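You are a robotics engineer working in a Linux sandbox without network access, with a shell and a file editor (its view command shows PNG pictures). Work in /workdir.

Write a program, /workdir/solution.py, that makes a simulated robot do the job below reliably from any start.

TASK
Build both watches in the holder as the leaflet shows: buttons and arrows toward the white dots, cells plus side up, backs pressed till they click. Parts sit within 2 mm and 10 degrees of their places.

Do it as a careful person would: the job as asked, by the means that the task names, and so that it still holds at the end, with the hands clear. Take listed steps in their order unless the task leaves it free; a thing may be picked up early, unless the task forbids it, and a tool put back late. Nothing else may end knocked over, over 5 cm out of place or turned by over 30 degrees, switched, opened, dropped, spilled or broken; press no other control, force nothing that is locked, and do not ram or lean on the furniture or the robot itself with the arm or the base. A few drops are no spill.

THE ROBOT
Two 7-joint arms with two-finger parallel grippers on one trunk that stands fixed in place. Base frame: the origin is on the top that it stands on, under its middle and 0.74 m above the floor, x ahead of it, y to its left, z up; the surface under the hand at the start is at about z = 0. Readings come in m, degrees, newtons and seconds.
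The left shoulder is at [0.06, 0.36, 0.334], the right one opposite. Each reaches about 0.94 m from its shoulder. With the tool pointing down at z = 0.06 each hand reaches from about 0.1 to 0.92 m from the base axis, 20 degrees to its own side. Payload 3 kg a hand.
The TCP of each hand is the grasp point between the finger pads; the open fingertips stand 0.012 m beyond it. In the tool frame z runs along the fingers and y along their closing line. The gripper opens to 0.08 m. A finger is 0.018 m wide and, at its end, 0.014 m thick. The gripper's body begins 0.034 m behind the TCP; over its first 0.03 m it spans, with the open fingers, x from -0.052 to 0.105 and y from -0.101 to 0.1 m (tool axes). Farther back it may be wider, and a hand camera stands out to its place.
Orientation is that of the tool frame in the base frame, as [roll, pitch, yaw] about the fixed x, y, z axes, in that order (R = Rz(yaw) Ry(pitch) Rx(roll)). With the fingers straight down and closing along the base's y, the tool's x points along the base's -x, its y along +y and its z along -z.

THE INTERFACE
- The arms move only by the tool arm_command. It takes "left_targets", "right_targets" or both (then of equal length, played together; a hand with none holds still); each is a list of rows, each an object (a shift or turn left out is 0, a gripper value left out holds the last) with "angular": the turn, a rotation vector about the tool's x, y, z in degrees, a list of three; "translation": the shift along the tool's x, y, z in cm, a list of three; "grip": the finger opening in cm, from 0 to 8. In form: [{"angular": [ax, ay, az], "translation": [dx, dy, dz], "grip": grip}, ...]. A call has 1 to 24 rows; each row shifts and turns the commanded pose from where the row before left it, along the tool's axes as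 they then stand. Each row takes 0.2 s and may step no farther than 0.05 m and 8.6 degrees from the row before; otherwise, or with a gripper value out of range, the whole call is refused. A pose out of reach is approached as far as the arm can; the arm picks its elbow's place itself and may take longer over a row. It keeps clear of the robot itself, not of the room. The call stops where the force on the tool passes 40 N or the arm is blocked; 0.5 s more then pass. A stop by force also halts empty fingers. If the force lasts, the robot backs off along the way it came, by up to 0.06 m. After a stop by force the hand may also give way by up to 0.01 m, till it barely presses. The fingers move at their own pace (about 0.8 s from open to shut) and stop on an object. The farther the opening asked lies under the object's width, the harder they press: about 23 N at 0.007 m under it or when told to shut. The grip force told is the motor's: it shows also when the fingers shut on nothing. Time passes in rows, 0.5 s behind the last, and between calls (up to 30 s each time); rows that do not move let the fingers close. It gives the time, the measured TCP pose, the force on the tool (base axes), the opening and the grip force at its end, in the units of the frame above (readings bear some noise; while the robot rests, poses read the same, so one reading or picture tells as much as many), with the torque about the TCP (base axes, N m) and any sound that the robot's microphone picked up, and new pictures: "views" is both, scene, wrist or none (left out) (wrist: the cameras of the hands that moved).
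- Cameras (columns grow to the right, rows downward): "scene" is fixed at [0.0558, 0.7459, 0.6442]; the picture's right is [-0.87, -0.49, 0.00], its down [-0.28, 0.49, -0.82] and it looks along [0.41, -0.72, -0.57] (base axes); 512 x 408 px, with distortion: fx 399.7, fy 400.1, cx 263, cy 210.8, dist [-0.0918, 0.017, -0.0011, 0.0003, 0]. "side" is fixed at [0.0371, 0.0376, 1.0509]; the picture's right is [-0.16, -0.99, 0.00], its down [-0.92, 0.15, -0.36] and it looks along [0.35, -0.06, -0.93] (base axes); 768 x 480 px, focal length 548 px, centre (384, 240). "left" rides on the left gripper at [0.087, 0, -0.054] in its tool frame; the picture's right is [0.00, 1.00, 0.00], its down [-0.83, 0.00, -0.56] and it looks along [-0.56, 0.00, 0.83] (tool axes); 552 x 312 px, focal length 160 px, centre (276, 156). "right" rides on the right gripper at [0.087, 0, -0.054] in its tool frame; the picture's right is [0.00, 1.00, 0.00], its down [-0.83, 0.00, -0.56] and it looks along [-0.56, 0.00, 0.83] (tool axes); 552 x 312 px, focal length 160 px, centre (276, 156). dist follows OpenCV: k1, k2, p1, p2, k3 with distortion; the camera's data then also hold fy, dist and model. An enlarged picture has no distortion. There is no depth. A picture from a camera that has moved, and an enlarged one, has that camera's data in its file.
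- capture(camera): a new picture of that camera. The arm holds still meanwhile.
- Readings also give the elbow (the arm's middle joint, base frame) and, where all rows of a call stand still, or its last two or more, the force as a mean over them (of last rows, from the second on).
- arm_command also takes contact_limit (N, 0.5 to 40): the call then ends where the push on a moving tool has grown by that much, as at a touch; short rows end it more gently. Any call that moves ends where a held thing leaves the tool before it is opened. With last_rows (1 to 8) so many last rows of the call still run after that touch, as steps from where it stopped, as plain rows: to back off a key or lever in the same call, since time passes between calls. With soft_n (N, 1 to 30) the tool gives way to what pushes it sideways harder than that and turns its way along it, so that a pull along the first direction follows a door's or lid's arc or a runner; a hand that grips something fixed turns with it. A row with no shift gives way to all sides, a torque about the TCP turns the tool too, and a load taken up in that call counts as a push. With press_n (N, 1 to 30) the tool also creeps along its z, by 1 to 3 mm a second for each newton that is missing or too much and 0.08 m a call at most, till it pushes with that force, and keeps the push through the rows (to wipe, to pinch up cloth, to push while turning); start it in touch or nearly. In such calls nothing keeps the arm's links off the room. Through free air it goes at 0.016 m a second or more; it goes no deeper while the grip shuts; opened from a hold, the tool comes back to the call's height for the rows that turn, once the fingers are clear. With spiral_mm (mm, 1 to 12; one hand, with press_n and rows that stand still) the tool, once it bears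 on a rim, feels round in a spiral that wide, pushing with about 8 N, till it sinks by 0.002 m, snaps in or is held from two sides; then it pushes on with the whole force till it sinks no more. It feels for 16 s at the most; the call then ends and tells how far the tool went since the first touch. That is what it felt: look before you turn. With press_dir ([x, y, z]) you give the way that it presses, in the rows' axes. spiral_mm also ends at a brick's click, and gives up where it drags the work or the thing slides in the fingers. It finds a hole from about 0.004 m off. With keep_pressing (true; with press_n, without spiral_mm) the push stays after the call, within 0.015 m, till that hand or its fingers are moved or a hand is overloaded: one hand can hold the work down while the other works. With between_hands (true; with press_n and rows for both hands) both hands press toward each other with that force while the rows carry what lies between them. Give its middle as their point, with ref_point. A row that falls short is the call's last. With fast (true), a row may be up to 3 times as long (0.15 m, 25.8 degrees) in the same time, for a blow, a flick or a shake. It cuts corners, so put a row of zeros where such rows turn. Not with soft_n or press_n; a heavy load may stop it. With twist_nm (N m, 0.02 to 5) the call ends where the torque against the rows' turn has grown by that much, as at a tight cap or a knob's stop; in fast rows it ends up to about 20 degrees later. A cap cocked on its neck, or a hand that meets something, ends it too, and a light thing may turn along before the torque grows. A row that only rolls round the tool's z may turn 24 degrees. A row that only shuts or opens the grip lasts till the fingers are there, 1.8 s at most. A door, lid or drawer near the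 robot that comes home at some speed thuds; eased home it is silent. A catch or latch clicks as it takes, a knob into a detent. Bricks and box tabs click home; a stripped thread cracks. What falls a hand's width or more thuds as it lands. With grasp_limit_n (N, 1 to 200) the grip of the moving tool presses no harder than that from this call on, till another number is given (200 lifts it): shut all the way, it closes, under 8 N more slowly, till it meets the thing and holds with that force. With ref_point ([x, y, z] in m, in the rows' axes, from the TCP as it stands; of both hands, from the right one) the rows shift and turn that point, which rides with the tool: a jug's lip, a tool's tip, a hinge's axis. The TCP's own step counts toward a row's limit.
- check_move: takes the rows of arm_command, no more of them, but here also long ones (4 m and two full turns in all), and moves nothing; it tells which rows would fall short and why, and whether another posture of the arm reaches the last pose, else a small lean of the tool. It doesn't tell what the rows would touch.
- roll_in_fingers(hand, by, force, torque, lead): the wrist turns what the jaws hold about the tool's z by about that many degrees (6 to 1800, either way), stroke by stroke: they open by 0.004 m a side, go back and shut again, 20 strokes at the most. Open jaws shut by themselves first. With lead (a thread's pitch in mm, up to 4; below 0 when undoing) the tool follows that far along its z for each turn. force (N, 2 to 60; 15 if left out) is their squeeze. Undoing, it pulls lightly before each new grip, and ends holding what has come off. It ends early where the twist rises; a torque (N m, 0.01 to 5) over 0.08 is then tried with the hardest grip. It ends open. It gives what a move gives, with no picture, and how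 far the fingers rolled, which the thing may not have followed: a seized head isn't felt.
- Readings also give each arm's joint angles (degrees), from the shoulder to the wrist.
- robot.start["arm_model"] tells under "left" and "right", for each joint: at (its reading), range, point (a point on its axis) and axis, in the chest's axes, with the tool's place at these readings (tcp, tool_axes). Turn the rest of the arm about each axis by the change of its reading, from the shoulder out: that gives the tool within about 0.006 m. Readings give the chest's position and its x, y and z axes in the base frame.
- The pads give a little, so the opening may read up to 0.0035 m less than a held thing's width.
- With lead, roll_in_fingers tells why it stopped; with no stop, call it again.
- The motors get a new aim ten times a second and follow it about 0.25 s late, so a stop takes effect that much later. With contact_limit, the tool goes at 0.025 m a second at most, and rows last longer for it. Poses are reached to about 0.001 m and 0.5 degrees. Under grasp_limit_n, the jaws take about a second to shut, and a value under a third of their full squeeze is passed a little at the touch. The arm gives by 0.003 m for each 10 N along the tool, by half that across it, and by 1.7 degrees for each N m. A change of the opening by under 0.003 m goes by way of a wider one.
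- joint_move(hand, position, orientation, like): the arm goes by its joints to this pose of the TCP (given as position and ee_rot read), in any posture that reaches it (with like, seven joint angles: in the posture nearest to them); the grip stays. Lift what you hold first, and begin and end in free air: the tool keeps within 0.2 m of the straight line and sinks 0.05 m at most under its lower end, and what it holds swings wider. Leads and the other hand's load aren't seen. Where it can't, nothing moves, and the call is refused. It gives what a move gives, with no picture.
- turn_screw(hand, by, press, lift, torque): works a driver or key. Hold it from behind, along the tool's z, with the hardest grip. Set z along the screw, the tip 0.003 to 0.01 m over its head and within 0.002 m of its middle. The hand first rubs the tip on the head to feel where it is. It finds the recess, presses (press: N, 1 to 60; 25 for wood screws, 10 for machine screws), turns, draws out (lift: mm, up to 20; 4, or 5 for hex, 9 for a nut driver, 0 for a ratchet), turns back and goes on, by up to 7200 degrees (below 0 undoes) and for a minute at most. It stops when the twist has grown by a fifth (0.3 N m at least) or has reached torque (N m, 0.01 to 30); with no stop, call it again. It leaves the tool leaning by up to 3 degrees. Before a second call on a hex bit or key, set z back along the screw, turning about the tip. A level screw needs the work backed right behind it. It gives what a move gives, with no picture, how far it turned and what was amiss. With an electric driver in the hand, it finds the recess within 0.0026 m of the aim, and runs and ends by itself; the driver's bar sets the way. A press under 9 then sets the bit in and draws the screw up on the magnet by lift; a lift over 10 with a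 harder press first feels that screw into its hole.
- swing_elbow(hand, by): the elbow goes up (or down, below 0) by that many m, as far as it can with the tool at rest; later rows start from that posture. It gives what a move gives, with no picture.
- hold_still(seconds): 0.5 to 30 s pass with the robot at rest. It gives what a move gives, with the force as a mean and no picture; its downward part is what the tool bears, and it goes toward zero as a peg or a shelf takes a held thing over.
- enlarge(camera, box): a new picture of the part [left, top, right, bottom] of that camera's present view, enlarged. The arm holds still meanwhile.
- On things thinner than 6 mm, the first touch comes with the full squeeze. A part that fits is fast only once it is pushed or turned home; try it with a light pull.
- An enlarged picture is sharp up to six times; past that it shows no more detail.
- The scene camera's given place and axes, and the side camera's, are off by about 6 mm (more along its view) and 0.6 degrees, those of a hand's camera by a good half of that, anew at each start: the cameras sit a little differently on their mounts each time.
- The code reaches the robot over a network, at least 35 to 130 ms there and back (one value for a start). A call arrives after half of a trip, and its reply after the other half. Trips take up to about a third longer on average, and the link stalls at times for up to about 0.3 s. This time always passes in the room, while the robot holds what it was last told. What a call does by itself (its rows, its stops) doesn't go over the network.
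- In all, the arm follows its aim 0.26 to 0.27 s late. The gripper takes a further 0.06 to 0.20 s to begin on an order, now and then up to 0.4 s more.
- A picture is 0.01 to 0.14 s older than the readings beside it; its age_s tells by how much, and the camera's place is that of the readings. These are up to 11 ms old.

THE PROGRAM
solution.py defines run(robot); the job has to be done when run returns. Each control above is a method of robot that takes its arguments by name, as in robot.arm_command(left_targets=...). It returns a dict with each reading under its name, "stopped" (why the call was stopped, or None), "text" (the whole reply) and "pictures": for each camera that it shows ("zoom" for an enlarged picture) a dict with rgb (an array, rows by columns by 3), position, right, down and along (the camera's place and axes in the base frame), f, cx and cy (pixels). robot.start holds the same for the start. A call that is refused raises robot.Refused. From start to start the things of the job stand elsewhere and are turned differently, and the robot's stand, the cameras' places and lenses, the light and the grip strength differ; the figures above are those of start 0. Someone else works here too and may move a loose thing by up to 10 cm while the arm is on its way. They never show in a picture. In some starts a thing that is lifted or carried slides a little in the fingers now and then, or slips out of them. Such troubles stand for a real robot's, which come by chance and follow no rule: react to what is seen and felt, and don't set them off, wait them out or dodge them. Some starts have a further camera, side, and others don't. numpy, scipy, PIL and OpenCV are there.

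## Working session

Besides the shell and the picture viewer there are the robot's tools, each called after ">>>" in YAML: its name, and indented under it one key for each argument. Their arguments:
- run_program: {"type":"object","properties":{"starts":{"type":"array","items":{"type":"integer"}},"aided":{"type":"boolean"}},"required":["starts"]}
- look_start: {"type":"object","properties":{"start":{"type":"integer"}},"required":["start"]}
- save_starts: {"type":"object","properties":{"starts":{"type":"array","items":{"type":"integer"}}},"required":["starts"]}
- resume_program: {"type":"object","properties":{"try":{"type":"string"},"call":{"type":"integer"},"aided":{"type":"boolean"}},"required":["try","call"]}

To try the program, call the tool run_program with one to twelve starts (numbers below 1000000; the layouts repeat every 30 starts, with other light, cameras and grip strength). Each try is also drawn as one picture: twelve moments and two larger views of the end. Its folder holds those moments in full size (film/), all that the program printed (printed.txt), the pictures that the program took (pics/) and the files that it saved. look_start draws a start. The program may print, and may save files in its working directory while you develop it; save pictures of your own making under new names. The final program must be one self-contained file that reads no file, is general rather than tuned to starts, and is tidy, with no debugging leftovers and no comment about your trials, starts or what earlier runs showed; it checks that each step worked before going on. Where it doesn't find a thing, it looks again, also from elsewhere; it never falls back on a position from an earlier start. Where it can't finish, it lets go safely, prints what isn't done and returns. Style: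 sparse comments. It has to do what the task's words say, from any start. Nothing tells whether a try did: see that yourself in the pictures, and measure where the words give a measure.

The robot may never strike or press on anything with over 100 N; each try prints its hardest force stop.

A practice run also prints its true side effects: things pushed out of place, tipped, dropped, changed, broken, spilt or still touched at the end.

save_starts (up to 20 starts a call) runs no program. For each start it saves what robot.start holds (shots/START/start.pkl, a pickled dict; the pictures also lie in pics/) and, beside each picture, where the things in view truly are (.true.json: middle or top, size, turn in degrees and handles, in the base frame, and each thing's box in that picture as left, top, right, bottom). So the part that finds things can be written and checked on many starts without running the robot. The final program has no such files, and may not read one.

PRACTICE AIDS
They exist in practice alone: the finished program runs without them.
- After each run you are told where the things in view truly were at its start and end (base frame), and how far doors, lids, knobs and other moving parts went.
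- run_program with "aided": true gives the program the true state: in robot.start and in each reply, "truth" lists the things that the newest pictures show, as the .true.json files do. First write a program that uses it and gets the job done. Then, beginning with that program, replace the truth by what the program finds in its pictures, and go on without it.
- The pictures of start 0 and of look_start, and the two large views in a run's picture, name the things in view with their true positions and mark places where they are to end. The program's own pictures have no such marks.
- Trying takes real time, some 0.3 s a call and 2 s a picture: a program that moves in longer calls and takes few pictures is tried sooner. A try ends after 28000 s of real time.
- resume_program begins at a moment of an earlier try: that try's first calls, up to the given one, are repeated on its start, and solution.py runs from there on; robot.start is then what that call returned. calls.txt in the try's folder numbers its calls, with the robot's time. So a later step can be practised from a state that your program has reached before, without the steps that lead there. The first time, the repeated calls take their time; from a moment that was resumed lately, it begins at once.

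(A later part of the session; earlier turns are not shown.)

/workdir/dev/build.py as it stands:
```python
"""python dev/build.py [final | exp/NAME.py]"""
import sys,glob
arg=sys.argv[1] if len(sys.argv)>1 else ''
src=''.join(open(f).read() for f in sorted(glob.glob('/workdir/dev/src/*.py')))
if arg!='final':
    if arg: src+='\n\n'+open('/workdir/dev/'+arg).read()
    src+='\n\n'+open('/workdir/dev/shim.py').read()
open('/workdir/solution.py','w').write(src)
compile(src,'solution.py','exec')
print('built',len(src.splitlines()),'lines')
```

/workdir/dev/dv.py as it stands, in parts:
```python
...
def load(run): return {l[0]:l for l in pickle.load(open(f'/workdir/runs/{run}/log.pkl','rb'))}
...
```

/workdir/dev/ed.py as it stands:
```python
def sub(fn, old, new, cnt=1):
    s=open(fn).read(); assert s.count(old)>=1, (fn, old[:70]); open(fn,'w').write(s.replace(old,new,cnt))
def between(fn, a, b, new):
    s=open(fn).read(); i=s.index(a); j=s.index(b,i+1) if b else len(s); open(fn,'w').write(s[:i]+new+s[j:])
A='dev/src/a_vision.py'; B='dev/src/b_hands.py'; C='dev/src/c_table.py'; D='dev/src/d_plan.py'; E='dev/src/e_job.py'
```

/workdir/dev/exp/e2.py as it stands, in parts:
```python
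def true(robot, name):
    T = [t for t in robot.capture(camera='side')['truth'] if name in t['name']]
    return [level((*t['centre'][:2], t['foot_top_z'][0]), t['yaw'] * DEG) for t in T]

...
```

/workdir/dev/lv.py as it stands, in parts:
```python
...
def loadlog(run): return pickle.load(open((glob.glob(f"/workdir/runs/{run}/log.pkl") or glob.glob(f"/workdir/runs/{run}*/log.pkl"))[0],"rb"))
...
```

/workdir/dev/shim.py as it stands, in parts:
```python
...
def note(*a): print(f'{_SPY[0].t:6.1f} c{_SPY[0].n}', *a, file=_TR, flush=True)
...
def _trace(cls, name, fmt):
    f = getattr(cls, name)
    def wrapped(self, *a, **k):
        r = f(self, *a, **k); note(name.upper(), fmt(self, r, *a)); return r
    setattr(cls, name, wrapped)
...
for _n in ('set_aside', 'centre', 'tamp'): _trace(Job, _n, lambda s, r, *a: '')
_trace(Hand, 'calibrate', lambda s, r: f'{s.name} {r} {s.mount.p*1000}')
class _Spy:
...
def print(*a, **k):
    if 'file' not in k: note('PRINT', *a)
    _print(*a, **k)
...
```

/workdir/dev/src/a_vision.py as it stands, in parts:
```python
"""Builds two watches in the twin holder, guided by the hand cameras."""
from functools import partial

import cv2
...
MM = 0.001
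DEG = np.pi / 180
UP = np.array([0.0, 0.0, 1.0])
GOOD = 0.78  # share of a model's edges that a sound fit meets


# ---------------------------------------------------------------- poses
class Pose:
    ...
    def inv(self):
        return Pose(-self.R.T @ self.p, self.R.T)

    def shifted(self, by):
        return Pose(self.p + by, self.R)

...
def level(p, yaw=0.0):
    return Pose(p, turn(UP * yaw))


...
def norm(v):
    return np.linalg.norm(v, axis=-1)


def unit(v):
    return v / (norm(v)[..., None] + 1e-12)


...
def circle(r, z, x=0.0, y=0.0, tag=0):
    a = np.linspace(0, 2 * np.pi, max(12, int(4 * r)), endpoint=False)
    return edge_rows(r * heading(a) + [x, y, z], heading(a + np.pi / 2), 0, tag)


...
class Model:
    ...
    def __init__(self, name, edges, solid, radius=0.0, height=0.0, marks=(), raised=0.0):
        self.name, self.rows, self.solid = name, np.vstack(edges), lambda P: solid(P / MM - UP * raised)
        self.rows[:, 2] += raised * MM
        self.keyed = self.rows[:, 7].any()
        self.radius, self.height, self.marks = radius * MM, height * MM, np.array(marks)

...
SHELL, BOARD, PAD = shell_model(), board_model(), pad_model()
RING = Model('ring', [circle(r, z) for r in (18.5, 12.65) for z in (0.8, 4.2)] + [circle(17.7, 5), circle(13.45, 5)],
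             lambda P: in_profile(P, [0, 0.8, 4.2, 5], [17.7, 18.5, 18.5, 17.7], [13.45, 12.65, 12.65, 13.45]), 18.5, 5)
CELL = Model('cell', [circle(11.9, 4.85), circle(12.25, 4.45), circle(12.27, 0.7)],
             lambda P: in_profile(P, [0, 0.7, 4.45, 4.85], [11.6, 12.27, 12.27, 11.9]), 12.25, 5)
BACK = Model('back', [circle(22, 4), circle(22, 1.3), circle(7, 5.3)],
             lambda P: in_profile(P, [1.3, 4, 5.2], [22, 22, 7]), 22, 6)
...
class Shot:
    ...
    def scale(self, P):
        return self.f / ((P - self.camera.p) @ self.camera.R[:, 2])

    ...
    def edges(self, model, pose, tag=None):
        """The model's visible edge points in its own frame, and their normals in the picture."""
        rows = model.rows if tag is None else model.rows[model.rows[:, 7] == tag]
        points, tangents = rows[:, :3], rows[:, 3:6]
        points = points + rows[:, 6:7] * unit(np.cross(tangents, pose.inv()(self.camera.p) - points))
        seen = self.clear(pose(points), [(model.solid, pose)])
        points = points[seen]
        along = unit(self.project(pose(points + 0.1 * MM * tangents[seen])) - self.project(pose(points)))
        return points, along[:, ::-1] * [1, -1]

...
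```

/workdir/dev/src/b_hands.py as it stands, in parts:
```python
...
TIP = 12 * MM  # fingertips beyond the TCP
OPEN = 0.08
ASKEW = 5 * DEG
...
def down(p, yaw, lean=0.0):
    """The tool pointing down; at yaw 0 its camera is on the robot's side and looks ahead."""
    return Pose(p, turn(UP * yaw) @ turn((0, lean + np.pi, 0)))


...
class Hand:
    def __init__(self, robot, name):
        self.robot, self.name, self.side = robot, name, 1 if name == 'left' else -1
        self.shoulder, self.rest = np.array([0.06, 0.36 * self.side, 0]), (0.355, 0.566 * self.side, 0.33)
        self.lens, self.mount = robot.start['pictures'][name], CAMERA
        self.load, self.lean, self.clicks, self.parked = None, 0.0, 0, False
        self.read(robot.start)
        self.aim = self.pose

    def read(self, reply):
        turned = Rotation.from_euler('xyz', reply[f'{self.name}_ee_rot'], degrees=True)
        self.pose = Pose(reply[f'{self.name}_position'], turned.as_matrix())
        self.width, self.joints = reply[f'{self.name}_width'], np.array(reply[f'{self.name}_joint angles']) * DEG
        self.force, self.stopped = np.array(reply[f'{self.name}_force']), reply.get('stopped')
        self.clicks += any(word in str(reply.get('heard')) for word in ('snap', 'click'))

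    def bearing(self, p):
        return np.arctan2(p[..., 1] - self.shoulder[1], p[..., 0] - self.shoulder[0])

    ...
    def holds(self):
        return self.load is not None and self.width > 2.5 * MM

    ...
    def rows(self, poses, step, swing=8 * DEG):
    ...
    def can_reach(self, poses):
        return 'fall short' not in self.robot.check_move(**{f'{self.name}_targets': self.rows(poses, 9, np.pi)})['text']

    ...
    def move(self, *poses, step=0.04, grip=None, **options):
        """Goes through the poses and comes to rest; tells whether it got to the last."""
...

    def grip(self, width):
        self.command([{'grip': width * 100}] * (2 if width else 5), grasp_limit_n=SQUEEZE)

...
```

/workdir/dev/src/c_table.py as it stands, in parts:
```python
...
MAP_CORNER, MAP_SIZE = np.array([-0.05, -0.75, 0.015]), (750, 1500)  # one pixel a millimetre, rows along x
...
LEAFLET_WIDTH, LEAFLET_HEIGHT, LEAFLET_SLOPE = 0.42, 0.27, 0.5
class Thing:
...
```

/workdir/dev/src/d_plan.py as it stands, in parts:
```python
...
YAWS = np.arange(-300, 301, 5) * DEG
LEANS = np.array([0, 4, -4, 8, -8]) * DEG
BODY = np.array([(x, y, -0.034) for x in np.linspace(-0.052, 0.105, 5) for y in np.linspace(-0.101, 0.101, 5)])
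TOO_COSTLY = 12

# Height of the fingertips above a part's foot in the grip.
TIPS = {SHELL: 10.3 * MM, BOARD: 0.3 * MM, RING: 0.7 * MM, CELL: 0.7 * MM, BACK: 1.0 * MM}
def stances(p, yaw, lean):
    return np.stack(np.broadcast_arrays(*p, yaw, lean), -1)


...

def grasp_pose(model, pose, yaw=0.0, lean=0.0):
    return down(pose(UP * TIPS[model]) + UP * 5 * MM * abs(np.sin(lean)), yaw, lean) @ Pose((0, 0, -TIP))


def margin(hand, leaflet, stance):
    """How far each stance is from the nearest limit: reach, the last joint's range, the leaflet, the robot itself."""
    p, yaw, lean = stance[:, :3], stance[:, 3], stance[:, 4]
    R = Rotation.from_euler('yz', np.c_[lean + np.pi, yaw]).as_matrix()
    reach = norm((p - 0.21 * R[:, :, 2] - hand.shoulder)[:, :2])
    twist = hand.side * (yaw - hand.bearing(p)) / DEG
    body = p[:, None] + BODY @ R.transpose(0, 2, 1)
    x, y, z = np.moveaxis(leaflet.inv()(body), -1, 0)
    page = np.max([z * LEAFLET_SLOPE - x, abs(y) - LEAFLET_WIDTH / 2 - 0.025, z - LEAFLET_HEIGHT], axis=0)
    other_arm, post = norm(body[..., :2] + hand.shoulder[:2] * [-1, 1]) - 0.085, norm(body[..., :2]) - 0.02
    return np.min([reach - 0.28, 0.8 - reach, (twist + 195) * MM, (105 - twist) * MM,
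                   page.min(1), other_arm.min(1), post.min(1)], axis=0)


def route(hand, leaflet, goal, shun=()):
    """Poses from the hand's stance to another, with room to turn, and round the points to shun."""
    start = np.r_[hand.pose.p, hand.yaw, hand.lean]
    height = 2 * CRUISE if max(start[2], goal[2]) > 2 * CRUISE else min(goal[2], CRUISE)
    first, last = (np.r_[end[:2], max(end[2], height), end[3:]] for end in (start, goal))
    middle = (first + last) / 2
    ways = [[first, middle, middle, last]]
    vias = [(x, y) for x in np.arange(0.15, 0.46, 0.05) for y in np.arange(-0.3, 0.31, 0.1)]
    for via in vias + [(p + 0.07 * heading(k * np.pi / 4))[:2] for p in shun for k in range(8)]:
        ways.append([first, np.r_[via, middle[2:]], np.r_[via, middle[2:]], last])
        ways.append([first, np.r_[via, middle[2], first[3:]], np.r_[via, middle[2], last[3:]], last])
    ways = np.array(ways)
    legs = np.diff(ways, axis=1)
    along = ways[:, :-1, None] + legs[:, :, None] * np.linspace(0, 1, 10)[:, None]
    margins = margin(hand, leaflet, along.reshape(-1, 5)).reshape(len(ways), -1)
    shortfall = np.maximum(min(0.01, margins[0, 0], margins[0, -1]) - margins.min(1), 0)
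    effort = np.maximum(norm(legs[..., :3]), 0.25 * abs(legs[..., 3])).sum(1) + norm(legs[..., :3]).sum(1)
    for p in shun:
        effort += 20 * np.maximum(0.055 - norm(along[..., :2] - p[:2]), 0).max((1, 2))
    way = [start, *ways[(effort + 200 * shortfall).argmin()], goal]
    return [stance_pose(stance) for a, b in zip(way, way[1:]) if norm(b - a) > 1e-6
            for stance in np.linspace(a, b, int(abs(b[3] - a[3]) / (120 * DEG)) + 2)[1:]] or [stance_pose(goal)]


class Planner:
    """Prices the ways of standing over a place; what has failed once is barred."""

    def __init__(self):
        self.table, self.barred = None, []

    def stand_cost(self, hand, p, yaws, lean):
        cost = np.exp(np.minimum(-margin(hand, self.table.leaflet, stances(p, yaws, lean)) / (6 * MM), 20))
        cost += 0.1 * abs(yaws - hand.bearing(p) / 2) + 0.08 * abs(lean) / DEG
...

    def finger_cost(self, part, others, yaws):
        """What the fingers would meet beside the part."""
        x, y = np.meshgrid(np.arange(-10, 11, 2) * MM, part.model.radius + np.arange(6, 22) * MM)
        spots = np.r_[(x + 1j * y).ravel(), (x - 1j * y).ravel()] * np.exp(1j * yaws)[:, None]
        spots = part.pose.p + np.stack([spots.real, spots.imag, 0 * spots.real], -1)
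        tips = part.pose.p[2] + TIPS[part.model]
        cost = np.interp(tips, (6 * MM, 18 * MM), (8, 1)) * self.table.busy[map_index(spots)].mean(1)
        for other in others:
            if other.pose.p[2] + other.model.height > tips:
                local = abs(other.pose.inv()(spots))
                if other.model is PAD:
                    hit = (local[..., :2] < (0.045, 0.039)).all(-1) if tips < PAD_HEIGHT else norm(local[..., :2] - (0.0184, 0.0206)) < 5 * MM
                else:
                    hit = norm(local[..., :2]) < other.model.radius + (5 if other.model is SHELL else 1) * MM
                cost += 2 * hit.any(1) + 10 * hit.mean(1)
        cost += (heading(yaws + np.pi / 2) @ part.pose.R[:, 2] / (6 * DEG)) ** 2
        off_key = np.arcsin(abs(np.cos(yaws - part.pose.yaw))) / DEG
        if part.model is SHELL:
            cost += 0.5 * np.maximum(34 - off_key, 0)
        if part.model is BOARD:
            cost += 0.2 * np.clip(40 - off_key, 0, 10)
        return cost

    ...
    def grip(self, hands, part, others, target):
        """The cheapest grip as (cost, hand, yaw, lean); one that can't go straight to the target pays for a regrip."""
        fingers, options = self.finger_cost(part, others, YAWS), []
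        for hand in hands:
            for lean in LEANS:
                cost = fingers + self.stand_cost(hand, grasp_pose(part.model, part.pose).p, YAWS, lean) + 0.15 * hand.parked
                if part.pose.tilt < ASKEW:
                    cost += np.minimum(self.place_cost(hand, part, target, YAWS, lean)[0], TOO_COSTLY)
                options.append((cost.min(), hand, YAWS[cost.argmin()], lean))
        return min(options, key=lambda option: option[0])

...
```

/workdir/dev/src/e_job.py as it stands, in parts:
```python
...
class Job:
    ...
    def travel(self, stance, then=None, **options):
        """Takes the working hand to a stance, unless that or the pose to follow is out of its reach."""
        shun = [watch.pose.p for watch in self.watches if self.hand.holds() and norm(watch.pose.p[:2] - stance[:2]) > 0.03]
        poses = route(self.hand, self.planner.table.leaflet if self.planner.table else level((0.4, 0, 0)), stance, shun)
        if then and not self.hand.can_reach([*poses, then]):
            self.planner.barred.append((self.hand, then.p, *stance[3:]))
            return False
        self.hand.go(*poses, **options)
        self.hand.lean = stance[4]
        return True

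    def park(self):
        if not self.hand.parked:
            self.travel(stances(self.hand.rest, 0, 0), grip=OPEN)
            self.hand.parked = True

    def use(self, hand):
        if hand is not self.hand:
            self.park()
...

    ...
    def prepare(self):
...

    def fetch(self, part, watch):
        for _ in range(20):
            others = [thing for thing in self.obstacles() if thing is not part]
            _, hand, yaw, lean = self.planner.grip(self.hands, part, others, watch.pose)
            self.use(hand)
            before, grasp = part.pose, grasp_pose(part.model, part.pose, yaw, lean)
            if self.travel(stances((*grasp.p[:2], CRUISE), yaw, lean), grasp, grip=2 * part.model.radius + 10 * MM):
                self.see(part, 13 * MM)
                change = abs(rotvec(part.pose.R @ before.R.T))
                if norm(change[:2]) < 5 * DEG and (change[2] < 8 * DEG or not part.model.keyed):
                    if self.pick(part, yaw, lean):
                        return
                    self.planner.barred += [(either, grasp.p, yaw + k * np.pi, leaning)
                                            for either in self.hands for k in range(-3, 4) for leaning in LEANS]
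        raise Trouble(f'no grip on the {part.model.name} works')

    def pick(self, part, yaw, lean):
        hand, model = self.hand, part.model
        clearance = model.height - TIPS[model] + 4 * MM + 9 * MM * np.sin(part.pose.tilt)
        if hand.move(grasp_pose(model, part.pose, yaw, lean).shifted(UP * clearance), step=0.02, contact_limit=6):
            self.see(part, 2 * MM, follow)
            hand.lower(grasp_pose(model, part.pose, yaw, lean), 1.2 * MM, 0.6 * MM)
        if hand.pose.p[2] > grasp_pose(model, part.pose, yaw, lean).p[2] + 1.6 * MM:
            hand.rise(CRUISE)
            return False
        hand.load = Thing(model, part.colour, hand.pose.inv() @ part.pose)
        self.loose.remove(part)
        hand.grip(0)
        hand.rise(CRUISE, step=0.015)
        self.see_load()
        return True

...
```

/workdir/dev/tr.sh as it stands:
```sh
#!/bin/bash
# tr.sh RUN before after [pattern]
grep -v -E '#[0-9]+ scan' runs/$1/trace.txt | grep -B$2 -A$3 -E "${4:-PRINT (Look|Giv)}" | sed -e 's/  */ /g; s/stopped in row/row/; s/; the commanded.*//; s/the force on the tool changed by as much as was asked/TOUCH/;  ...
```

View /workdir/view/a.png

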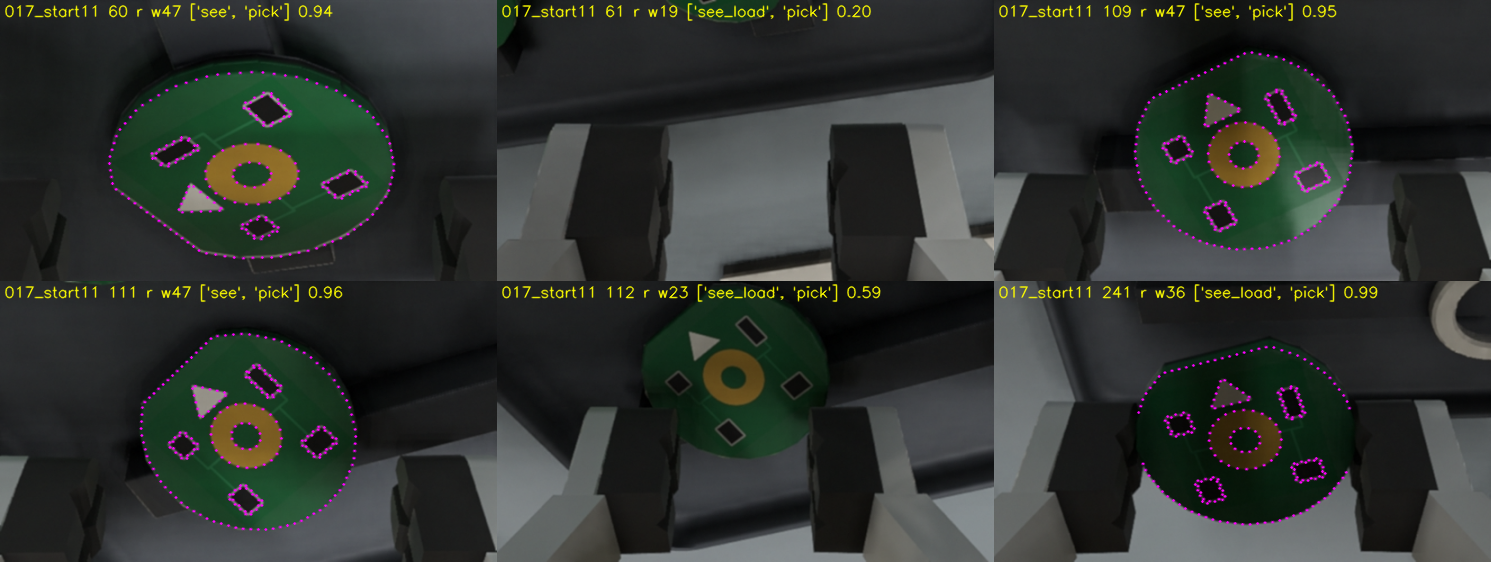

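```bash
cd /workdir && cat > dev/shares.py <<'EOF'
import sys; sys.path.insert(0,'dev'); R=sys.argv[1:]; sys.argv=sys.argv[:1]
from lv import *
from collections import defaultdict
N=dict(SHELL='shell',BOARD='board',RING='ring',CELL='cell',BACK='cover',PAD='holder'); D=defaultdict(list)
for run in sorted(sum((glob.glob(f'runs/{r}*') for r in R),[])):
    for k,l in enumerate(loadlog(run[5:])):
        if not l['truth']: continue
        best={}
        for f in l['fits']:
            if f[3]>best.get(f[0],(0,0,0,-1))[3]: best[f[0]]=f
        for name,_,out,share in best.values():
            if name=='PAD' and l['by'][0]=='scan' and len(best)>1: continue
            q=Pose(*out); d=min([norm((np.array(t['centre'])-q.p)[:2])-(.045 if name=='PAD' else 0) for t in l['truth'] if t['name'].endswith(N[name])],default=1)
            if d>.012 and q.p[0]>.5: continue
            D[l['by'][0],name,d<.012].append(share)
for k,v in sorted(D.items()): print(k,len(v),np.percentile(v,[0,5,25,50] if k[2] else [50,90,100]))
EOF
python dev/shares.py 017; grep -v -E '#[0-9]+ (scan|hunt<see|pad_b)' runs/017_start11/trace.txt | sed -e 's/  */ /g; s/\[ /[/g; s/the force on the tool changed.*/TOUCH/; s/; the commanded.*//' | grep -B7 "PRINT.*back is not" | cut -c1-150;  W=170 dev/tr.sh 017_start13 16 0 | grep -v hunt; W=170 dev/tr.sh 017_start9 3 0
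```

```text
('inspect', 'BACK', np.True_) 36 [0.94 0.95 0.97 0.97]
('inspect', 'BOARD', np.False_) 2 [0.43 0.45 0.45]
('inspect', 'BOARD', np.True_) 14 [0.84 0.88 0.95 0.97]
('inspect', 'CELL', np.True_) 12 [0.8  0.82 0.87 0.92]
('inspect', 'PAD', np.True_) 1 [0.88 0.88 0.88 0.88]
('inspect', 'RING', np.True_) 12 [0.81 0.83 0.87 0.9 ]
('inspect', 'SHELL', np.True_) 15 [0.83 0.85 0.91 0.94]
('scan', 'BACK', np.False_) 1 [0.79 0.79 0.79]
('scan', 'BACK', np.True_) 40 [0.73 0.86 0.89 1.  ]
('scan', 'BOARD', np.True_) 37 [0.93 0.95 0.97 0.99]
('scan', 'CELL', np.False_) 24 [0.44 0.51 0.61]
('scan', 'CELL', np.True_) 38 [1.02 1.04 1.08 1.15]
('scan', 'PAD', np.True_) 24 [0.85 0.86 0.89 0.92]
('scan', 'RING', np.True_) 38 [0.62 0.64 0.68 0.73]
('scan', 'SHELL', np.True_) 41 [0.81 0.83 0.87 0.89]
('see', 'BACK', np.False_) 1 [0.1 0.1 0.1]
('see', 'BACK', np.True_) 26 [0.95 0.95 0.97 0.99]
('see', 'BOARD', np.False_) 3 [0.01 0.03 0.03]
('see', 'BOARD', np.True_) 73 [0.84 0.87 0.93 0.96]
('see', 'CELL', np.True_) 27 [0.88 0.97 1.   1.03]
('see', 'RING', np.True_) 24 [0.79 0.82 0.85 0.88]
('see', 'SHELL', np.False_) 2 [0.05 0.06 0.06]
('see', 'SHELL', np.True_) 45 [0.85 0.89 0.92 0.95]
('see_load', 'BACK', np.False_) 1 [0.23 0.23 0.23]
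('see_load', 'BACK', np.True_) 50 [0.93 0.94 0.96 0.97]
('see_load', 'BOARD', np.False_) 3 [0.59 0.79 0.84]
('see_load', 'BOARD', np.True_) 51 [0.94 0.95 0.97 0.99]
('see_load', 'CELL', np.True_) 51 [0.93 0.97 1.03 1.06]
('see_load', 'PAD', np.True_) 50 [0.78 0.8  0.84 0.87]
('see_load', 'RING', np.True_) 53 [0.81 0.85 0.89 0.93]
('see_load', 'SHELL', np.True_) 222 [0.24 0.81 0.89 0.93]
 904.5 c750 move l rise<pick False [386.7 216.3 74.9] y-36 err [-0.2 0.6 -0.1] w25.1 F [0.3 0.6 0.5]
 904.5 c751 #354 see_load<pick back [392.3 203.8 51.8] y4.9 t[16.2 -29.7] 0.23 moved [5. -13.2 -10.4]
 908.6 c753 move l travel<set_aside True [429.8 19.6 75.1] y-35 err [-0.2 -0.4 0.1] w0.0 F [0.2 0.5 -1.1] q [37 20 5 136 -5 23 11]
 911.0 c754 move l set_aside<advance True [430.4 20.4 38.6] y-35 err [0.4 0.4 0.6] w0.0 F [0.1 -0.5 -0.2]
 915.5 c755 STOPPED stopped in row 19 (left hand): TOUCH
 915.5 c755 move l set_aside<advance False [429.9 19.8 12.4] y-35 err [-0.1 -0.2 3.4] w0.0 F [-0.4 -0.3 0.3]
 919.0 c757 move l rise<release True [430.5 20.2 74.7] y-35 err [0.6 0.2 -0.3] w51.5 F [0.2 0.9 0. ]
 919.0 c758 PRINT Looking again: the back is not where it was.
 21.6 c29 #20 pad_beneath<scan pad [335. 214.6 17.9] y-47.7 t[0. 0.1] 0.13 moved [0.1 0.5 -0.1]
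 21.6 c30 #21 pad_beneath<scan pad [244.1 213.6 17.9] y-159.2 t[-0. -0.1] 0.09 moved [0.4 0.2 -0.1]
 21.6 c31 #22 pad_beneath<scan pad [375.6 131.5 17.9] y109.8 t[-0. 0.5] 0.41 moved [-0.6 0.2 -0.1]
 29.4 c35 r travel<survey True [380.6 60.4 330.9] y-0 err [0.6 0.4 0.9] w80.0 F [0.3 -0.4 -0.8] q [14 6 34 111 12 78 45]
 35.9 c42 r travel<park True [354.6 -565.1 329.2] y-0 err [-0.4 0.9 -0.8] w80.0 F [-0.6 0.6 -0.3] q [-17 -35 -16 152 -11 63 -26]
 37.7 c44 l travel<survey True [360. 498.7 330.1] y0 err [0. -1.3 0.1] w80.0 F [0.1 0.1 0.2] q [2 -28 -21 143 -15 84 -10]
 43.3 c50 l travel<survey True [240.1 60.7 330.2] y0 err [0.1 0.7 0.2] w80.0 F [-0.1 0.4 -0.4] q [28 -29 20 145 24 79 37]
 49.8 c57 l travel<park True [355.6 565. 329.5] y-0 err [0.6 -1. -0.5] w80.0 F [-0.7 -0.1 -0.2] q [-3 -38 -29 151 -19 65 -18]
 51.7 c59 r travel<survey True [360.1 -420.1 329.2] y-0 err [0.1 -0.1 -0.8] w80.0 F [0.6 0.3 0. ] q [-9 -30 0 147 -3 84 -8]
 51.7 c64 SURVEY missing ['ring'] leaflet [468.1 -6.7 0. ] y5.5 t[0. 0.] shell[281 11 0] ring[297 -221 13] ring[296 -153 15] board[363 -220 12] board[362 -152 12] cell[23
 51.7 c64 GRIP shell orange [281.5 11.1 0.4] y82.6 t[-0.2 -0. ] cost 1.2 left yaw 30 lean 0
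 56.2 c65 r travel<park True [355. -565.8 329.6] y0 err [0. 0.2 -0.4] w80.0 F [0.6 0.2 0.9] q [-17 -35 -16 151 -11 63 -26]
 60.9 c67 l travel<fetch True [281.6 10.3 75.1] y30 err [0.2 -0.8 0.1] w55.8 F [-0.2 0.3 -0.7] q [25 13 28 152 -20 17 102]
 64.4 c69 l pick<fetch True [281.6 9.9 30. ] y30 err [-0.5 0.6 0.3] w55.8 F [-0.1 -0.4 -0.4]
 64.4 c70 #47 see<pick shell [275.1 11.7 5.4] y-20.0 t[0.3 -0.8] 0.06 moved [-7. 2.5 5.7] HUNTED
 64.4 c70 PRINT Looking again: the shell is not where it was.
 152.6 c124 #61 see_load<pick board [405.7 -151.1 62.2] y-64.8 t[0.1 0.1] 0.98 moved [0.4 -0.5 -0.5]
 156.4 c126 STOPPED row 10 (left hand): the held thing left the tool
 156.4 c126 l travel<deliver False [241.7 -21.2 75.6] y20 err [0.6 0.5 0.6] w19.0 F [0.8 -0.3 -0.4] q [38 13 23 151 -18 17 98]
 156.4 c126 PRINT Looking again: the left hand did not get through: row 10 (left hand): the held thing left the tool
```

```bash
cd /workdir && cat > dev/exp/e7.py <<'EOF'
def run(robot):
    job = Job(robot); job.prepare(); out = open('out.txt', 'w')
    T = {t['name'] + str(t['centre']): t for t in robot.start['truth']}
    job.hand = job.hands[1]; job.travel(stances((0.32, 0.1, 0.33), 0, 20 * DEG)); r = robot.capture(camera='right')
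    T.update({t['name'] + str(t['centre']): t for t in r['truth']})
    ts = [t for t in T.values() if 'shell' in t['name']]
    t = min(ts, key=lambda t: norm(np.array(t['centre'][:2]) - (0.06, 0.36)))
    part = level((*t['centre'][:2], 0), t['yaw'] * DEG)
    print(t['centre'], t['yaw'], file=out)
    def code(text):
        if 'fall short' not in text: return 'OK'
        import re
        m = re.search(r'short by (\S+) m', text)
        return ('B' if 'body' in text else 'A' if 'other arm' in text else 'S' if 'itself' in text else 'R') + str(round(float(m[1]) * 1000)) + '*' * ('another posture' in text)
    for hand, yaws, leans in ((job.hands[1], range(120, 271, 30), (0, -8, -16, -24, -30)), (job.hands[1], range(-30, 91, 30), (0, 15, 30)), (job.hands[0], range(-180, 91, 45), (-30, -15, 0, 15, 30))):
        job.use(hand)
        job.travel(stances((0.38, 0.2 if hand.side < 0 else 0.36, 0.1), 60 * DEG * (hand.side < 0), 0))
        print(hand.name, leans, file=out)
        for yaw in yaws:
            row = []
            for lean in leans:
                g = grasp_pose(SHELL, part, yaw * DEG, lean * DEG)
                mid = down(hand.pose.p, (hand.yaw + yaw * DEG) / 2)
                poses = [mid, down(hand.pose.p, yaw * DEG, lean * DEG), g.shifted(UP * 0.055), g]
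                text = robot.check_move(**{f'{hand.name}_targets': hand.rows(poses, 9, np.pi)})['text']
                row.append(code(text)); note(yaw, lean, text)
            print(yaw, *row, file=out)
    job.park()
EOF
python dev/build.py exp/e7.py
```

```text
built 1356 lines
```

>>> run_program:
  starts: [10,22,19]
  aided: true

```text
start 10: the program ran to its end; ended at 38 s after 93 calls; force stops 0; side effects: none; picture: runs/018_start10/film.png
truly, at the start (base frame, m): twin case holder middle [0.233, 0.066, 0.013], turned 58.0 degrees; teal watch shell middle [0.418, 0.344, 0.011], turned 44.0 degrees; green display board middle [0.405, -0.1, 0.014], turned -65.0 degrees; white spacer ring middle [0.34, -0.101, 0.015], turned -90.0 degrees; coin cell middle [0.278, -0.101, 0.015], turned -90.0 degrees; orange watch shell middle [0.187, 0.336, 0.007], turned 147.0 degrees; green display board middle [0.406, -0.168, 0.014], turned -110.0 degrees; white spacer ring middle [0.34, -0.169, 0.015], turned -90.0 degrees; coin cell middle [0.278, -0.169, 0.015], turned -50.0 degrees; steel back cover middle [0.401, 0.256, 0.015], turned -87.0 degrees; steel back cover middle [0.305, 0.251, 0.015], turned -87.0 degrees; watch leaflet middle [0.633, 0.112, 0.133], turned -96.0 degrees; movement tray middle [0.34, -0.135, 0.006], turned -90.0 degrees; case tray middle [0.351, 0.29, 0.006], turned -87.0 degrees
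truly, at the end (base frame, m): twin case holder middle [0.233, 0.066, 0.013], turned 58.0 degrees; teal watch shell middle [0.418, 0.344, 0.011], turned 44.0 degrees; green display board middle [0.405, -0.1, 0.014], turned -65.0 degrees; white spacer ring middle [0.34, -0.101, 0.015], turned -90.0 degrees; coin cell middle [0.278, -0.101, 0.015], turned -90.0 degrees; orange watch shell middle [0.187, 0.336, 0.007], turned 147.0 degrees; green display board middle [0.406, -0.168, 0.014], turned -110.0 degrees; white spacer ring middle [0.34, -0.169, 0.015], turned -90.0 degrees; coin cell middle [0.278, -0.169, 0.015], turned -50.0 degrees; steel back cover middle [0.401, 0.256, 0.015], turned -87.0 degrees; steel back cover middle [0.305, 0.251, 0.015], turned -87.0 degrees; case tray middle [0.351, 0.29, 0.006], turned -87.0 degrees
sim 37.8 real 90 cpu 1 calls 93 pictures 2

start 22: the program ran to its end; ended at 33 s after 93 calls; force stops 0; side effects: none; picture: runs/018_start22/film.png
truly, at the start (base frame, m): twin case holder middle [0.305, 0.015, 0.013], turned 176.0 degrees; teal watch shell middle [0.217, 0.417, 0.007], turned 119.0 degrees; green display board middle [0.306, -0.15, 0.014], turned -65.0 degrees; white spacer ring middle [0.24, -0.151, 0.015], turned -90.0 degrees; coin cell middle [0.178, -0.151, 0.015], turned -90.0 degrees; orange watch shell middle [0.144, -0.001, 0.007], turned -152.0 degrees; green display board middle [0.306, -0.218, 0.014], turned -110.0 degrees; white spacer ring middle [0.24, -0.219, 0.015], turned -90.0 degrees; coin cell middle [0.178, -0.219, 0.015], turned -50.0 degrees; steel back cover middle [0.288, 0.209, 0.015], turned -90.0 degrees; steel back cover middle [0.192, 0.209,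 0.015], turned -90.0 degrees; watch leaflet middle [0.512, 0.091, 0.133], turned -90.0 degrees; movement tray middle [0.24, -0.185, 0.006], turned -90.0 degrees
truly, at the end (base frame, m): twin case holder middle [0.305, 0.015, 0.013], turned 176.0 degrees; teal watch shell middle [0.217, 0.417, 0.007], turned 119.0 degrees; green display board middle [0.306, -0.15, 0.014], turned -65.0 degrees; white spacer ring middle [0.24, -0.151, 0.015], turned -90.0 degrees; coin cell middle [0.178, -0.151, 0.015], turned -90.0 degrees; orange watch shell middle [0.144, -0.001, 0.007], turned -152.0 degrees; green display board middle [0.306, -0.218, 0.014], turned -110.0 degrees; white spacer ring middle [0.24, -0.219, 0.015], turned -90.0 degrees; coin cell middle [0.178, -0.219, 0.015], turned -50.0 degrees; steel back cover middle [0.288, 0.209, 0.015], turned -90.0 degrees; steel back cover middle [0.192, 0.209, 0.015], turned -90.0 degrees
sim 33.1 real 84 cpu 1 calls 93 pictures 2

start 19: the program ran to its end; ended at 36 s after 93 calls; force stops 0; side effects: none; picture: runs/018_start19/film.png
truly, at the start (base frame, m): twin case holder middle [0.29, -0.016, 0.013], turned -12.0 degrees; teal watch shell middle [0.431, 0.019, 0.007], turned -108.0 degrees; green display board middle [0.411, -0.141, 0.014], turned -63.0 degrees; white spacer ring middle [0.346, -0.144, 0.015], turned -88.0 degrees; coin cell middle [0.284, -0.146, 0.015], turned -88.0 degrees; orange watch shell middle [0.198, 0.272, 0.007], turned -128.0 degrees; green display board middle [0.415, -0.209, 0.014], turned -108.0 degrees; white spacer ring middle [0.348, -0.212, 0.015], turned -88.0 degrees; coin cell middle [0.286, -0.214, 0.015], turned -48.0 degrees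; steel back cover middle [0.394, 0.2, 0.015], turned -96.0 degrees; steel back cover middle [0.298, 0.21, 0.015], turned -96.0 degrees; watch leaflet middle [0.622, 0.053, 0.133], turned -89.0 degrees; movement tray middle [0.347, -0.178, 0.006], turned -88.0 degrees; case tray middle [0.35, 0.241, 0.006], turned -96.0 degrees
truly, at the end (base frame, m): twin case holder middle [0.29, -0.016, 0.013], turned -12.0 degrees; teal watch shell middle [0.431, 0.019, 0.007], turned -108.0 degrees; green display board middle [0.411, -0.141, 0.014], turned -63.0 degrees; white spacer ring middle [0.346, -0.144, 0.015], turned -88.0 degrees; coin cell middle [0.284, -0.146, 0.015], turned -88.0 degrees; orange watch shell middle [0.198, 0.272, 0.007], turned -128.0 degrees; green display board middle [0.415, -0.209, 0.014], turned -108.0 degrees; white spacer ring middle [0.348, -0.212, 0.015], turned -88.0 degrees; coin cell middle [0.286, -0.214, 0.015], turned -48.0 degrees; steel back cover middle [0.394, 0.2, 0.015], turned -96.0 degrees; steel back cover middle [0.298, 0.21, 0.015], turned -96.0 degrees
sim 35.9 real 80 cpu 1 calls 93 pictures 2
```

```bash
cd /workdir && for s in 10 22 19; do cat runs/018_start$s/out.txt; done; grep -E " c[0-9]+ (0|-90) (0|15|-15) left" runs/018_start10/trace.txt | cut -c1-330
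```

```text
[0.187, 0.336, 0.007] 147.0
right (0, -8, -16, -24, -30)
120 A40 B32 B25 B18 B16
150 A36 B24 B13 B55 OK
180 A34 A22 B12 OK OK
210 B44 A33 A15 B9 B9*
240 B80 B77 B74 B70 B67
270 B79 B82 B87 A89 A94
right (0, 15, 30)
-30 B85 A34 B39
0 B81 A34 B39
30 A60 A42 B7
60 B80 B75 B67
90 B77 A92 A101
left (-30, -15, 0, 15, 30)
-180 R32* R97 B165 R63 R1
-135 R41 R91 R131 R154 R147
-90 R108 R126 R131 R141 R96
-45 B140 R155 R131 R93 R20
0 B180 B104 R131 R78 B18
45 B130 B166 R131 R92 R42
90 R96 B127 R131 R141 R108
[0.217, 0.417, 0.007] 119.0
right (0, -8, -16, -24, -30)
120 B62 B54 B47 B40 B34
150 A43 A8* OK OK OK
180 A40 A10 R46 R16 R30
210 A36 A22 R45 R89 R126
240 A34 A40 R73 R126 R173
270 B78 B79 R79 R124 R163
right (0, 15, 30)
-30 A57 OK OK
0 B86 B14 R33
30 B65 R42 R125
60 A34 R67 R171
90 B80 A78 R163
left (-30, -15, 0, 15, 30)
-180 B46* B70* B132* B106 B172
-135 OK R48* R104* R120 B107
-90 R48 R89 R103 B115 R96
-45 B100 R129 R104 B69 B38
0 B155 B71 R104 R43 OK
45 B118 B83 R104 R48 OK
90 B100 R103 R103 R89 R48
[0.198, 0.272, 0.007] -128.0
right (0, -8, -16, -24, -30)
120 OK OK OK OK OK
150 OK OK OK OK OK
180 OK OK OK OK OK
210 B29 B22 B14 B8 B3
240 B40 B40 B40 B40 B39
270 B29 B38 B46 B52 B57
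right (0, 15, 30)
-30 B49 B54 OK
0 B30 B6 OK
30 B29 B15 B20
60 B41 B41 B40
90 B28 B44 A56
left (-30, -15, 0, 15, 30)
-180 OK R72* B160* B56 B158
-135 R37 R87 R129 B157 R137
-90 R120 R127 R128 R114 R42*
-45 B133 B92 R129 R68 OK
0 R1 R162 R128 R60 OK
45 B84 R154 R129 R87 B42
90 R42* R114 R128 R125 R114
  31.6 c69 -90 -15 left hand would fall short: row 3, 4 (row 3: joint 4 at its end (1 is at the shoulder); short by 0.126 m and 0.0 degrees; no clear posture reaches the last pose from here)
  31.6 c70 -90 0 left hand would fall short: row 3, 4 (row 3: joint 4 at its end (1 is at the shoulder); short by 0.131 m and 0.0 degrees; no clear posture reaches the last pose from here)
  31.6 c71 -90 15 left hand would fall short: row 3, 4 (row 3: joint 4 at its end (1 is at the shoulder); short by 0.141 m and 0.0 degrees; no clear posture reaches the last pose from here)
  31.6 c79 0 -15 left hand would fall short: row 3, 4 (row 3: the arm would meet the robot's body; short by 0.104 m and 0.0 degrees; no clear posture reaches the last pose from here)
  31.6 c80 0 0 left hand would fall short: row 3, 4 (row 3: joint 4 at its end (1 is at the shoulder); short by 0.131 m and 0.0 degrees; no clear posture reaches the last pose from here)
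  31.6 c81 0 15 left hand would fall short: row 3, 4 (row 3: joint 4 at its end (1 is at the shoulder); short by 0.078 m and 0.0 degrees; no clear posture reaches the last pose from here)
```

```bash
cd /workdir && python - <<'EOF'
import sys; sys.path.insert(0,'dev')
from ed import *
# fine edges
sub(A,"[circle(17.7, 5), circle(13.45, 5)]","[circle(r, 5, tag=FINE) for r in (17.7, 13.45)]")
sub(A,"self.keyed = self.rows[:, 7].any()","self.keyed = KEY in self.rows[:, 7]")
sub(A,"GOOD = 0.78  # share of a model's edges that a sound fit meets\n","GOOD = 0.78  # share of a model's edges that a sound fit meets\nROUND, KEY, FINE = 0, 1, 2  # kinds of edge: the same at any turn, showing the turn, seen only from near\n")
sub(A,"        rows = model.rows if tag is None else model.rows[model.rows[:, 7] == tag]\n",
"        tags = [tag] if tag is not None else [ROUND, KEY] + [FINE] * bool(self.scale(pose.p) * MM > 3.2)\n        rows = model.rows[np.isin(model.rows[:, 7], tags)]\n")
# hands
sub(B,"        return self.load is not None and self.width > 2.5 * MM","        return self.load is not None and self.width > self.load.model.radius and not self.lost")
sub(B,"        self.load, self.lean, self.clicks, self.parked = None, 0.0, 0, False","        self.load, self.lost, self.lean, self.clicks, self.parked = None, False, 0.0, 0, False")
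sub(B,"        self.clicks += any(","        self.lost |= 'left the tool' in str(self.stopped)\n        self.clicks += any(")
sub(B,"        self.read(robot.start)\n        self.aim = self.pose\n","        self.read(robot.start)\n        self.aim, self.posture = self.pose, self.joints\n")
sub(B,'''    def grip(self''','''    def contorted(self):
        return abs(self.joints[2]) > 75 * DEG

    def straighten(self):
        """Brings the elbow back into its usual posture, with the tool where it is."""
        angles = Rotation.from_matrix(self.pose.R).as_euler('xyz', degrees=True)
        with suppress(self.robot.Refused):
            self.read(self.robot.joint_move(hand=self.name, position=self.pose.p.tolist(), orientation=angles.tolist(),
                                            like=(self.posture / DEG).tolist()))
            self.aim = self.pose

    def grip(self''')
sub(A,"from functools import partial\n","from contextlib import suppress\nfrom functools import partial\n")
# plan
sub(D,"LEANS = np.array([0, 4, -4, 8, -8]) * DEG\n","LEANS = np.array([0, 4, -4, 8, -8, 16, -16, 24, -24, 30, -27]) * DEG\n")
sub(D,"TOO_COSTLY = 12\n",'''BULK = np.array([(0, 0, -0.07, 0.052), (0, 0.075, -0.07, 0.026), (0, -0.075, -0.07, 0.026), (0.075, 0, -0.07, 0.03)])  # balls
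LOW_CORNERS = np.array([(0.105, 0, -0.042), (-0.052, 0, -0.034)])
TOO_COSTLY = 12
''')
between(D,"def grasp_pose(","def route(",'''def grasp_pose(model, pose, yaw=0.0, lean=0.0):
    """The tool's pose for a grip. A flat part that slopes against the fingertips is taken near their low corner."""
    tips = down(pose(UP * TIPS[model]), yaw, lean)
    slope = 0 if model is SHELL else tips.R[:, 0] @ pose.R[:, 2]
    return tips @ Pose((np.interp(slope, (-0.25, -0.05, 0.05, 0.25), (-5.5, 0, 0, 5.5)) * MM, 0, -TIP))


def margin(hand, leaflet, stance):
    """How far each stance is from the nearest limit: reach, the last joint's range, leaflet, table, the robot itself."""
    p, yaw, lean = stance[:, :3], stance[:, 3], stance[:, 4]
    R = Rotation.from_euler('yz', np.c_[lean + np.pi, yaw]).as_matrix()
    body, balls, corners = (p[:, None] + points[:, :3] @ R.transpose(0, 2, 1) for points in (BODY, BULK, LOW_CORNERS))
    own, other = hand.shoulder[:2], hand.shoulder[:2] * [1, -1]
    outward = (p - 0.21 * R[:, :, 2])[:, :2] - own
    reach, twist = norm(outward), hand.side * (yaw - hand.bearing(p)) / DEG
    x, y, z = np.moveaxis(leaflet.inv()(body), -1, 0)
    page = np.max([z * LEAFLET_SLOPE - x, abs(y) - LEAFLET_WIDTH / 2 - 0.025, z - LEAFLET_HEIGHT], axis=0)
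    bases = np.minimum(norm(balls[..., :2] - own), norm(balls[..., :2] - other)) - BULK[:, 3] - 0.11
    wrist, post = norm(own + outward - 0.088 * unit(outward) - other) - 0.176, norm(body[..., :2]) - 0.02
    return np.min([reach - 0.278, 0.8 - reach, (twist + 195) * MM, (105 - twist) * MM, wrist,
                   page.min(1), bases.min(1), post.min(1), corners[..., 2].min(1) - 0.013], axis=0)


''')
sub(D,'''    def finger_cost(self, part, others, yaws):
        """What the fingers would meet beside the part."""''','''    def finger_cost(self, part, others, yaws):
        """What the fingers would meet beside the part, and how well they would hold it."""''')
sub(D,"        off_key = np.arcsin(abs(np.cos(yaws - part.pose.yaw))) / DEG\n","")
sub(D,"0.5 * np.maximum(34 - off_key, 0)","0.5 * np.maximum(34 - off_key(part, yaws), 0)")
sub(D,"0.2 * np.clip(40 - off_key, 0, 10)","0.2 * np.clip(40 - off_key(part, yaws), 0, 10)")
sub(D,"class Planner:",'''def off_key(part, yaws):
    """Degrees between the closing line and the part's button or flat."""
    return np.arcsin(abs(np.cos(yaws - part.pose.yaw))) / DEG


class Planner:''')
sub(D,'''                if part.pose.tilt < ASKEW:
                    cost += np.minimum''','''                if part.model is SHELL:  # leaning fingers get deepest with a lug under their middle
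                    cost += 0.25 * abs(lean) * np.minimum(abs(off_key(part, YAWS) - 62), 15)
                else:
                    cost += 3 * (abs(lean) > 10 * DEG)
                if part.pose.tilt < ASKEW:
                    cost += np.minimum''')
# job
sub(E,'''        if not self.hand.parked:
            self.travel(stances(self.hand.rest, 0, 0), grip=OPEN)
''','''        if not self.hand.parked:
            self.travel(stances(self.hand.rest, 0, 0), grip=OPEN)
            if self.hand.contorted():
                self.hand.straighten()
''')
sub(E,'''        if then and not self.hand.can_reach([*poses, then]):
''','''        if then and not self.hand.can_reach([*poses, then]):
            if self.hand.contorted() and not self.hand.parked and not self.hand.holds():
                self.park()
                return self.travel(stance, then, **options)
''')
sub(E,"            self.hand.parked = True\n\n    def survey","            self.hand.parked, self.hand.posture = True, self.hand.joints\n\n    def survey")
sub(E,"        hand.load = Thing(model, part.colour, hand.pose.inv() @ part.pose)","        hand.load, hand.lost = Thing(model, part.colour, hand.pose.inv() @ part.pose), False")
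sub(E,"    def fetch(self, part, watch):\n        for _ in range(20):","    def fetch(self, part, watch):\n        for _ in range(30):")
sub(E,'''        if hand.move(grasp_pose(model, part.pose, yaw, lean).shifted(UP * clearance)''','''        clearance += 9 * MM * abs(np.sin(lean))
        if hand.move(grasp_pose(model, part.pose, yaw, lean).shifted(UP * clearance)''')
sub('dev/shim.py',"_trace(Hand, 'calibrate'","_trace(Hand, 'straighten', lambda s, r: f'{s.name} {s.pose.p*1000} {s.joints/DEG}')\n_trace(Hand, 'calibrate'")
EOF
sed -n '/^def shell_model/,/^SHELL, BOARD/p' dev/src/a_vision.py | grep -n -E ", 1\)|tag=1" | wc -l; python dev/build.py
cat > dev/plan30.py <<'EOF'
"""planner's first choice for every part in the 30 layouts, from truth"""
import sys; sys.path.insert(0,'dev'); sys.argv=sys.argv[:1]
from lv import *
import json,types
K=dict(shell=SHELL,board=BOARD,ring=RING,cell=CELL,cover=BACK)
def hand(side):
    h=Hand.__new__(Hand); h.name='left' if side>0 else 'right'; h.side=side; h.shoulder=np.array([.06,.36*side,0]); h.parked=False; return h
for s in range(30):
    T={}
    for f in glob.glob(f'shots/{s}/pics/*.true.json')+glob.glob(f'shots/{s}/*.true.json'):
        d=json.load(open(f)); d=d if isinstance(d,list) else d.get('things',d)
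        for t in d: T[t['name'],tuple(t['centre'])]=t
    T=list(T.values()); H=[t for t in T if 'holder' in t['name']]; Lf=[t for t in T if 'leaflet' in t['name']]
    if not H or not Lf: print(s,'no holder/leaflet'); continue
    H=level((*H[0]['centre'][:2],.018),H[0]['yaw']*DEG); pads={'orange':H@Pose((.045,0,0)),'teal':H@Pose((-.045,0,0))}
    P=Planner(); P.table=types.SimpleNamespace(leaflet=level((*Lf[0]['centre'][:2],0),(Lf[0]['yaw']+90)*DEG)@Pose((-.102,0,0)),busy=np.zeros(MAP_SIZE,bool))
    parts=[Thing(K[t['name'].split()[-1]],t['name'].split()[0],level((*t['centre'][:2],round(t['centre'][2]*1e3-K[t['name'].split()[-1]].height*500)*MM),t['yaw']*DEG)) for t in T if t['name'].split()[-1] in K]
    out=[]
    for p in parts:
        for c in ([p.colour] if p.model is SHELL else pads):
            cost,h,yaw,lean=P.grip([hand(1),hand(-1)],p,[q for q in parts if q is not p and q.model.radius!=SHELL.radius or q is not p and p.model is SHELL]+[Thing(PAD,None,q) for q in pads.values()],pads[c])
            if cost>3.5 or abs(lean)>5*DEG: out.append(f'{p.model.name}>{c[0]} {cost:.1f} {h.name[0]} y{yaw/DEG:.0f} l{lean/DEG:.0f}')
    if out: print(s,'; '.join(out))
EOF
python dev/plan30.py
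```

```text
12
built 1363 lines
10 shell>o 6.1 r y175 l-27
14 shell>o 2.5 r y190 l-8
19 shell>o 3.6 r y110 l-4
22 shell>t 7.3 r y-30 l8
```

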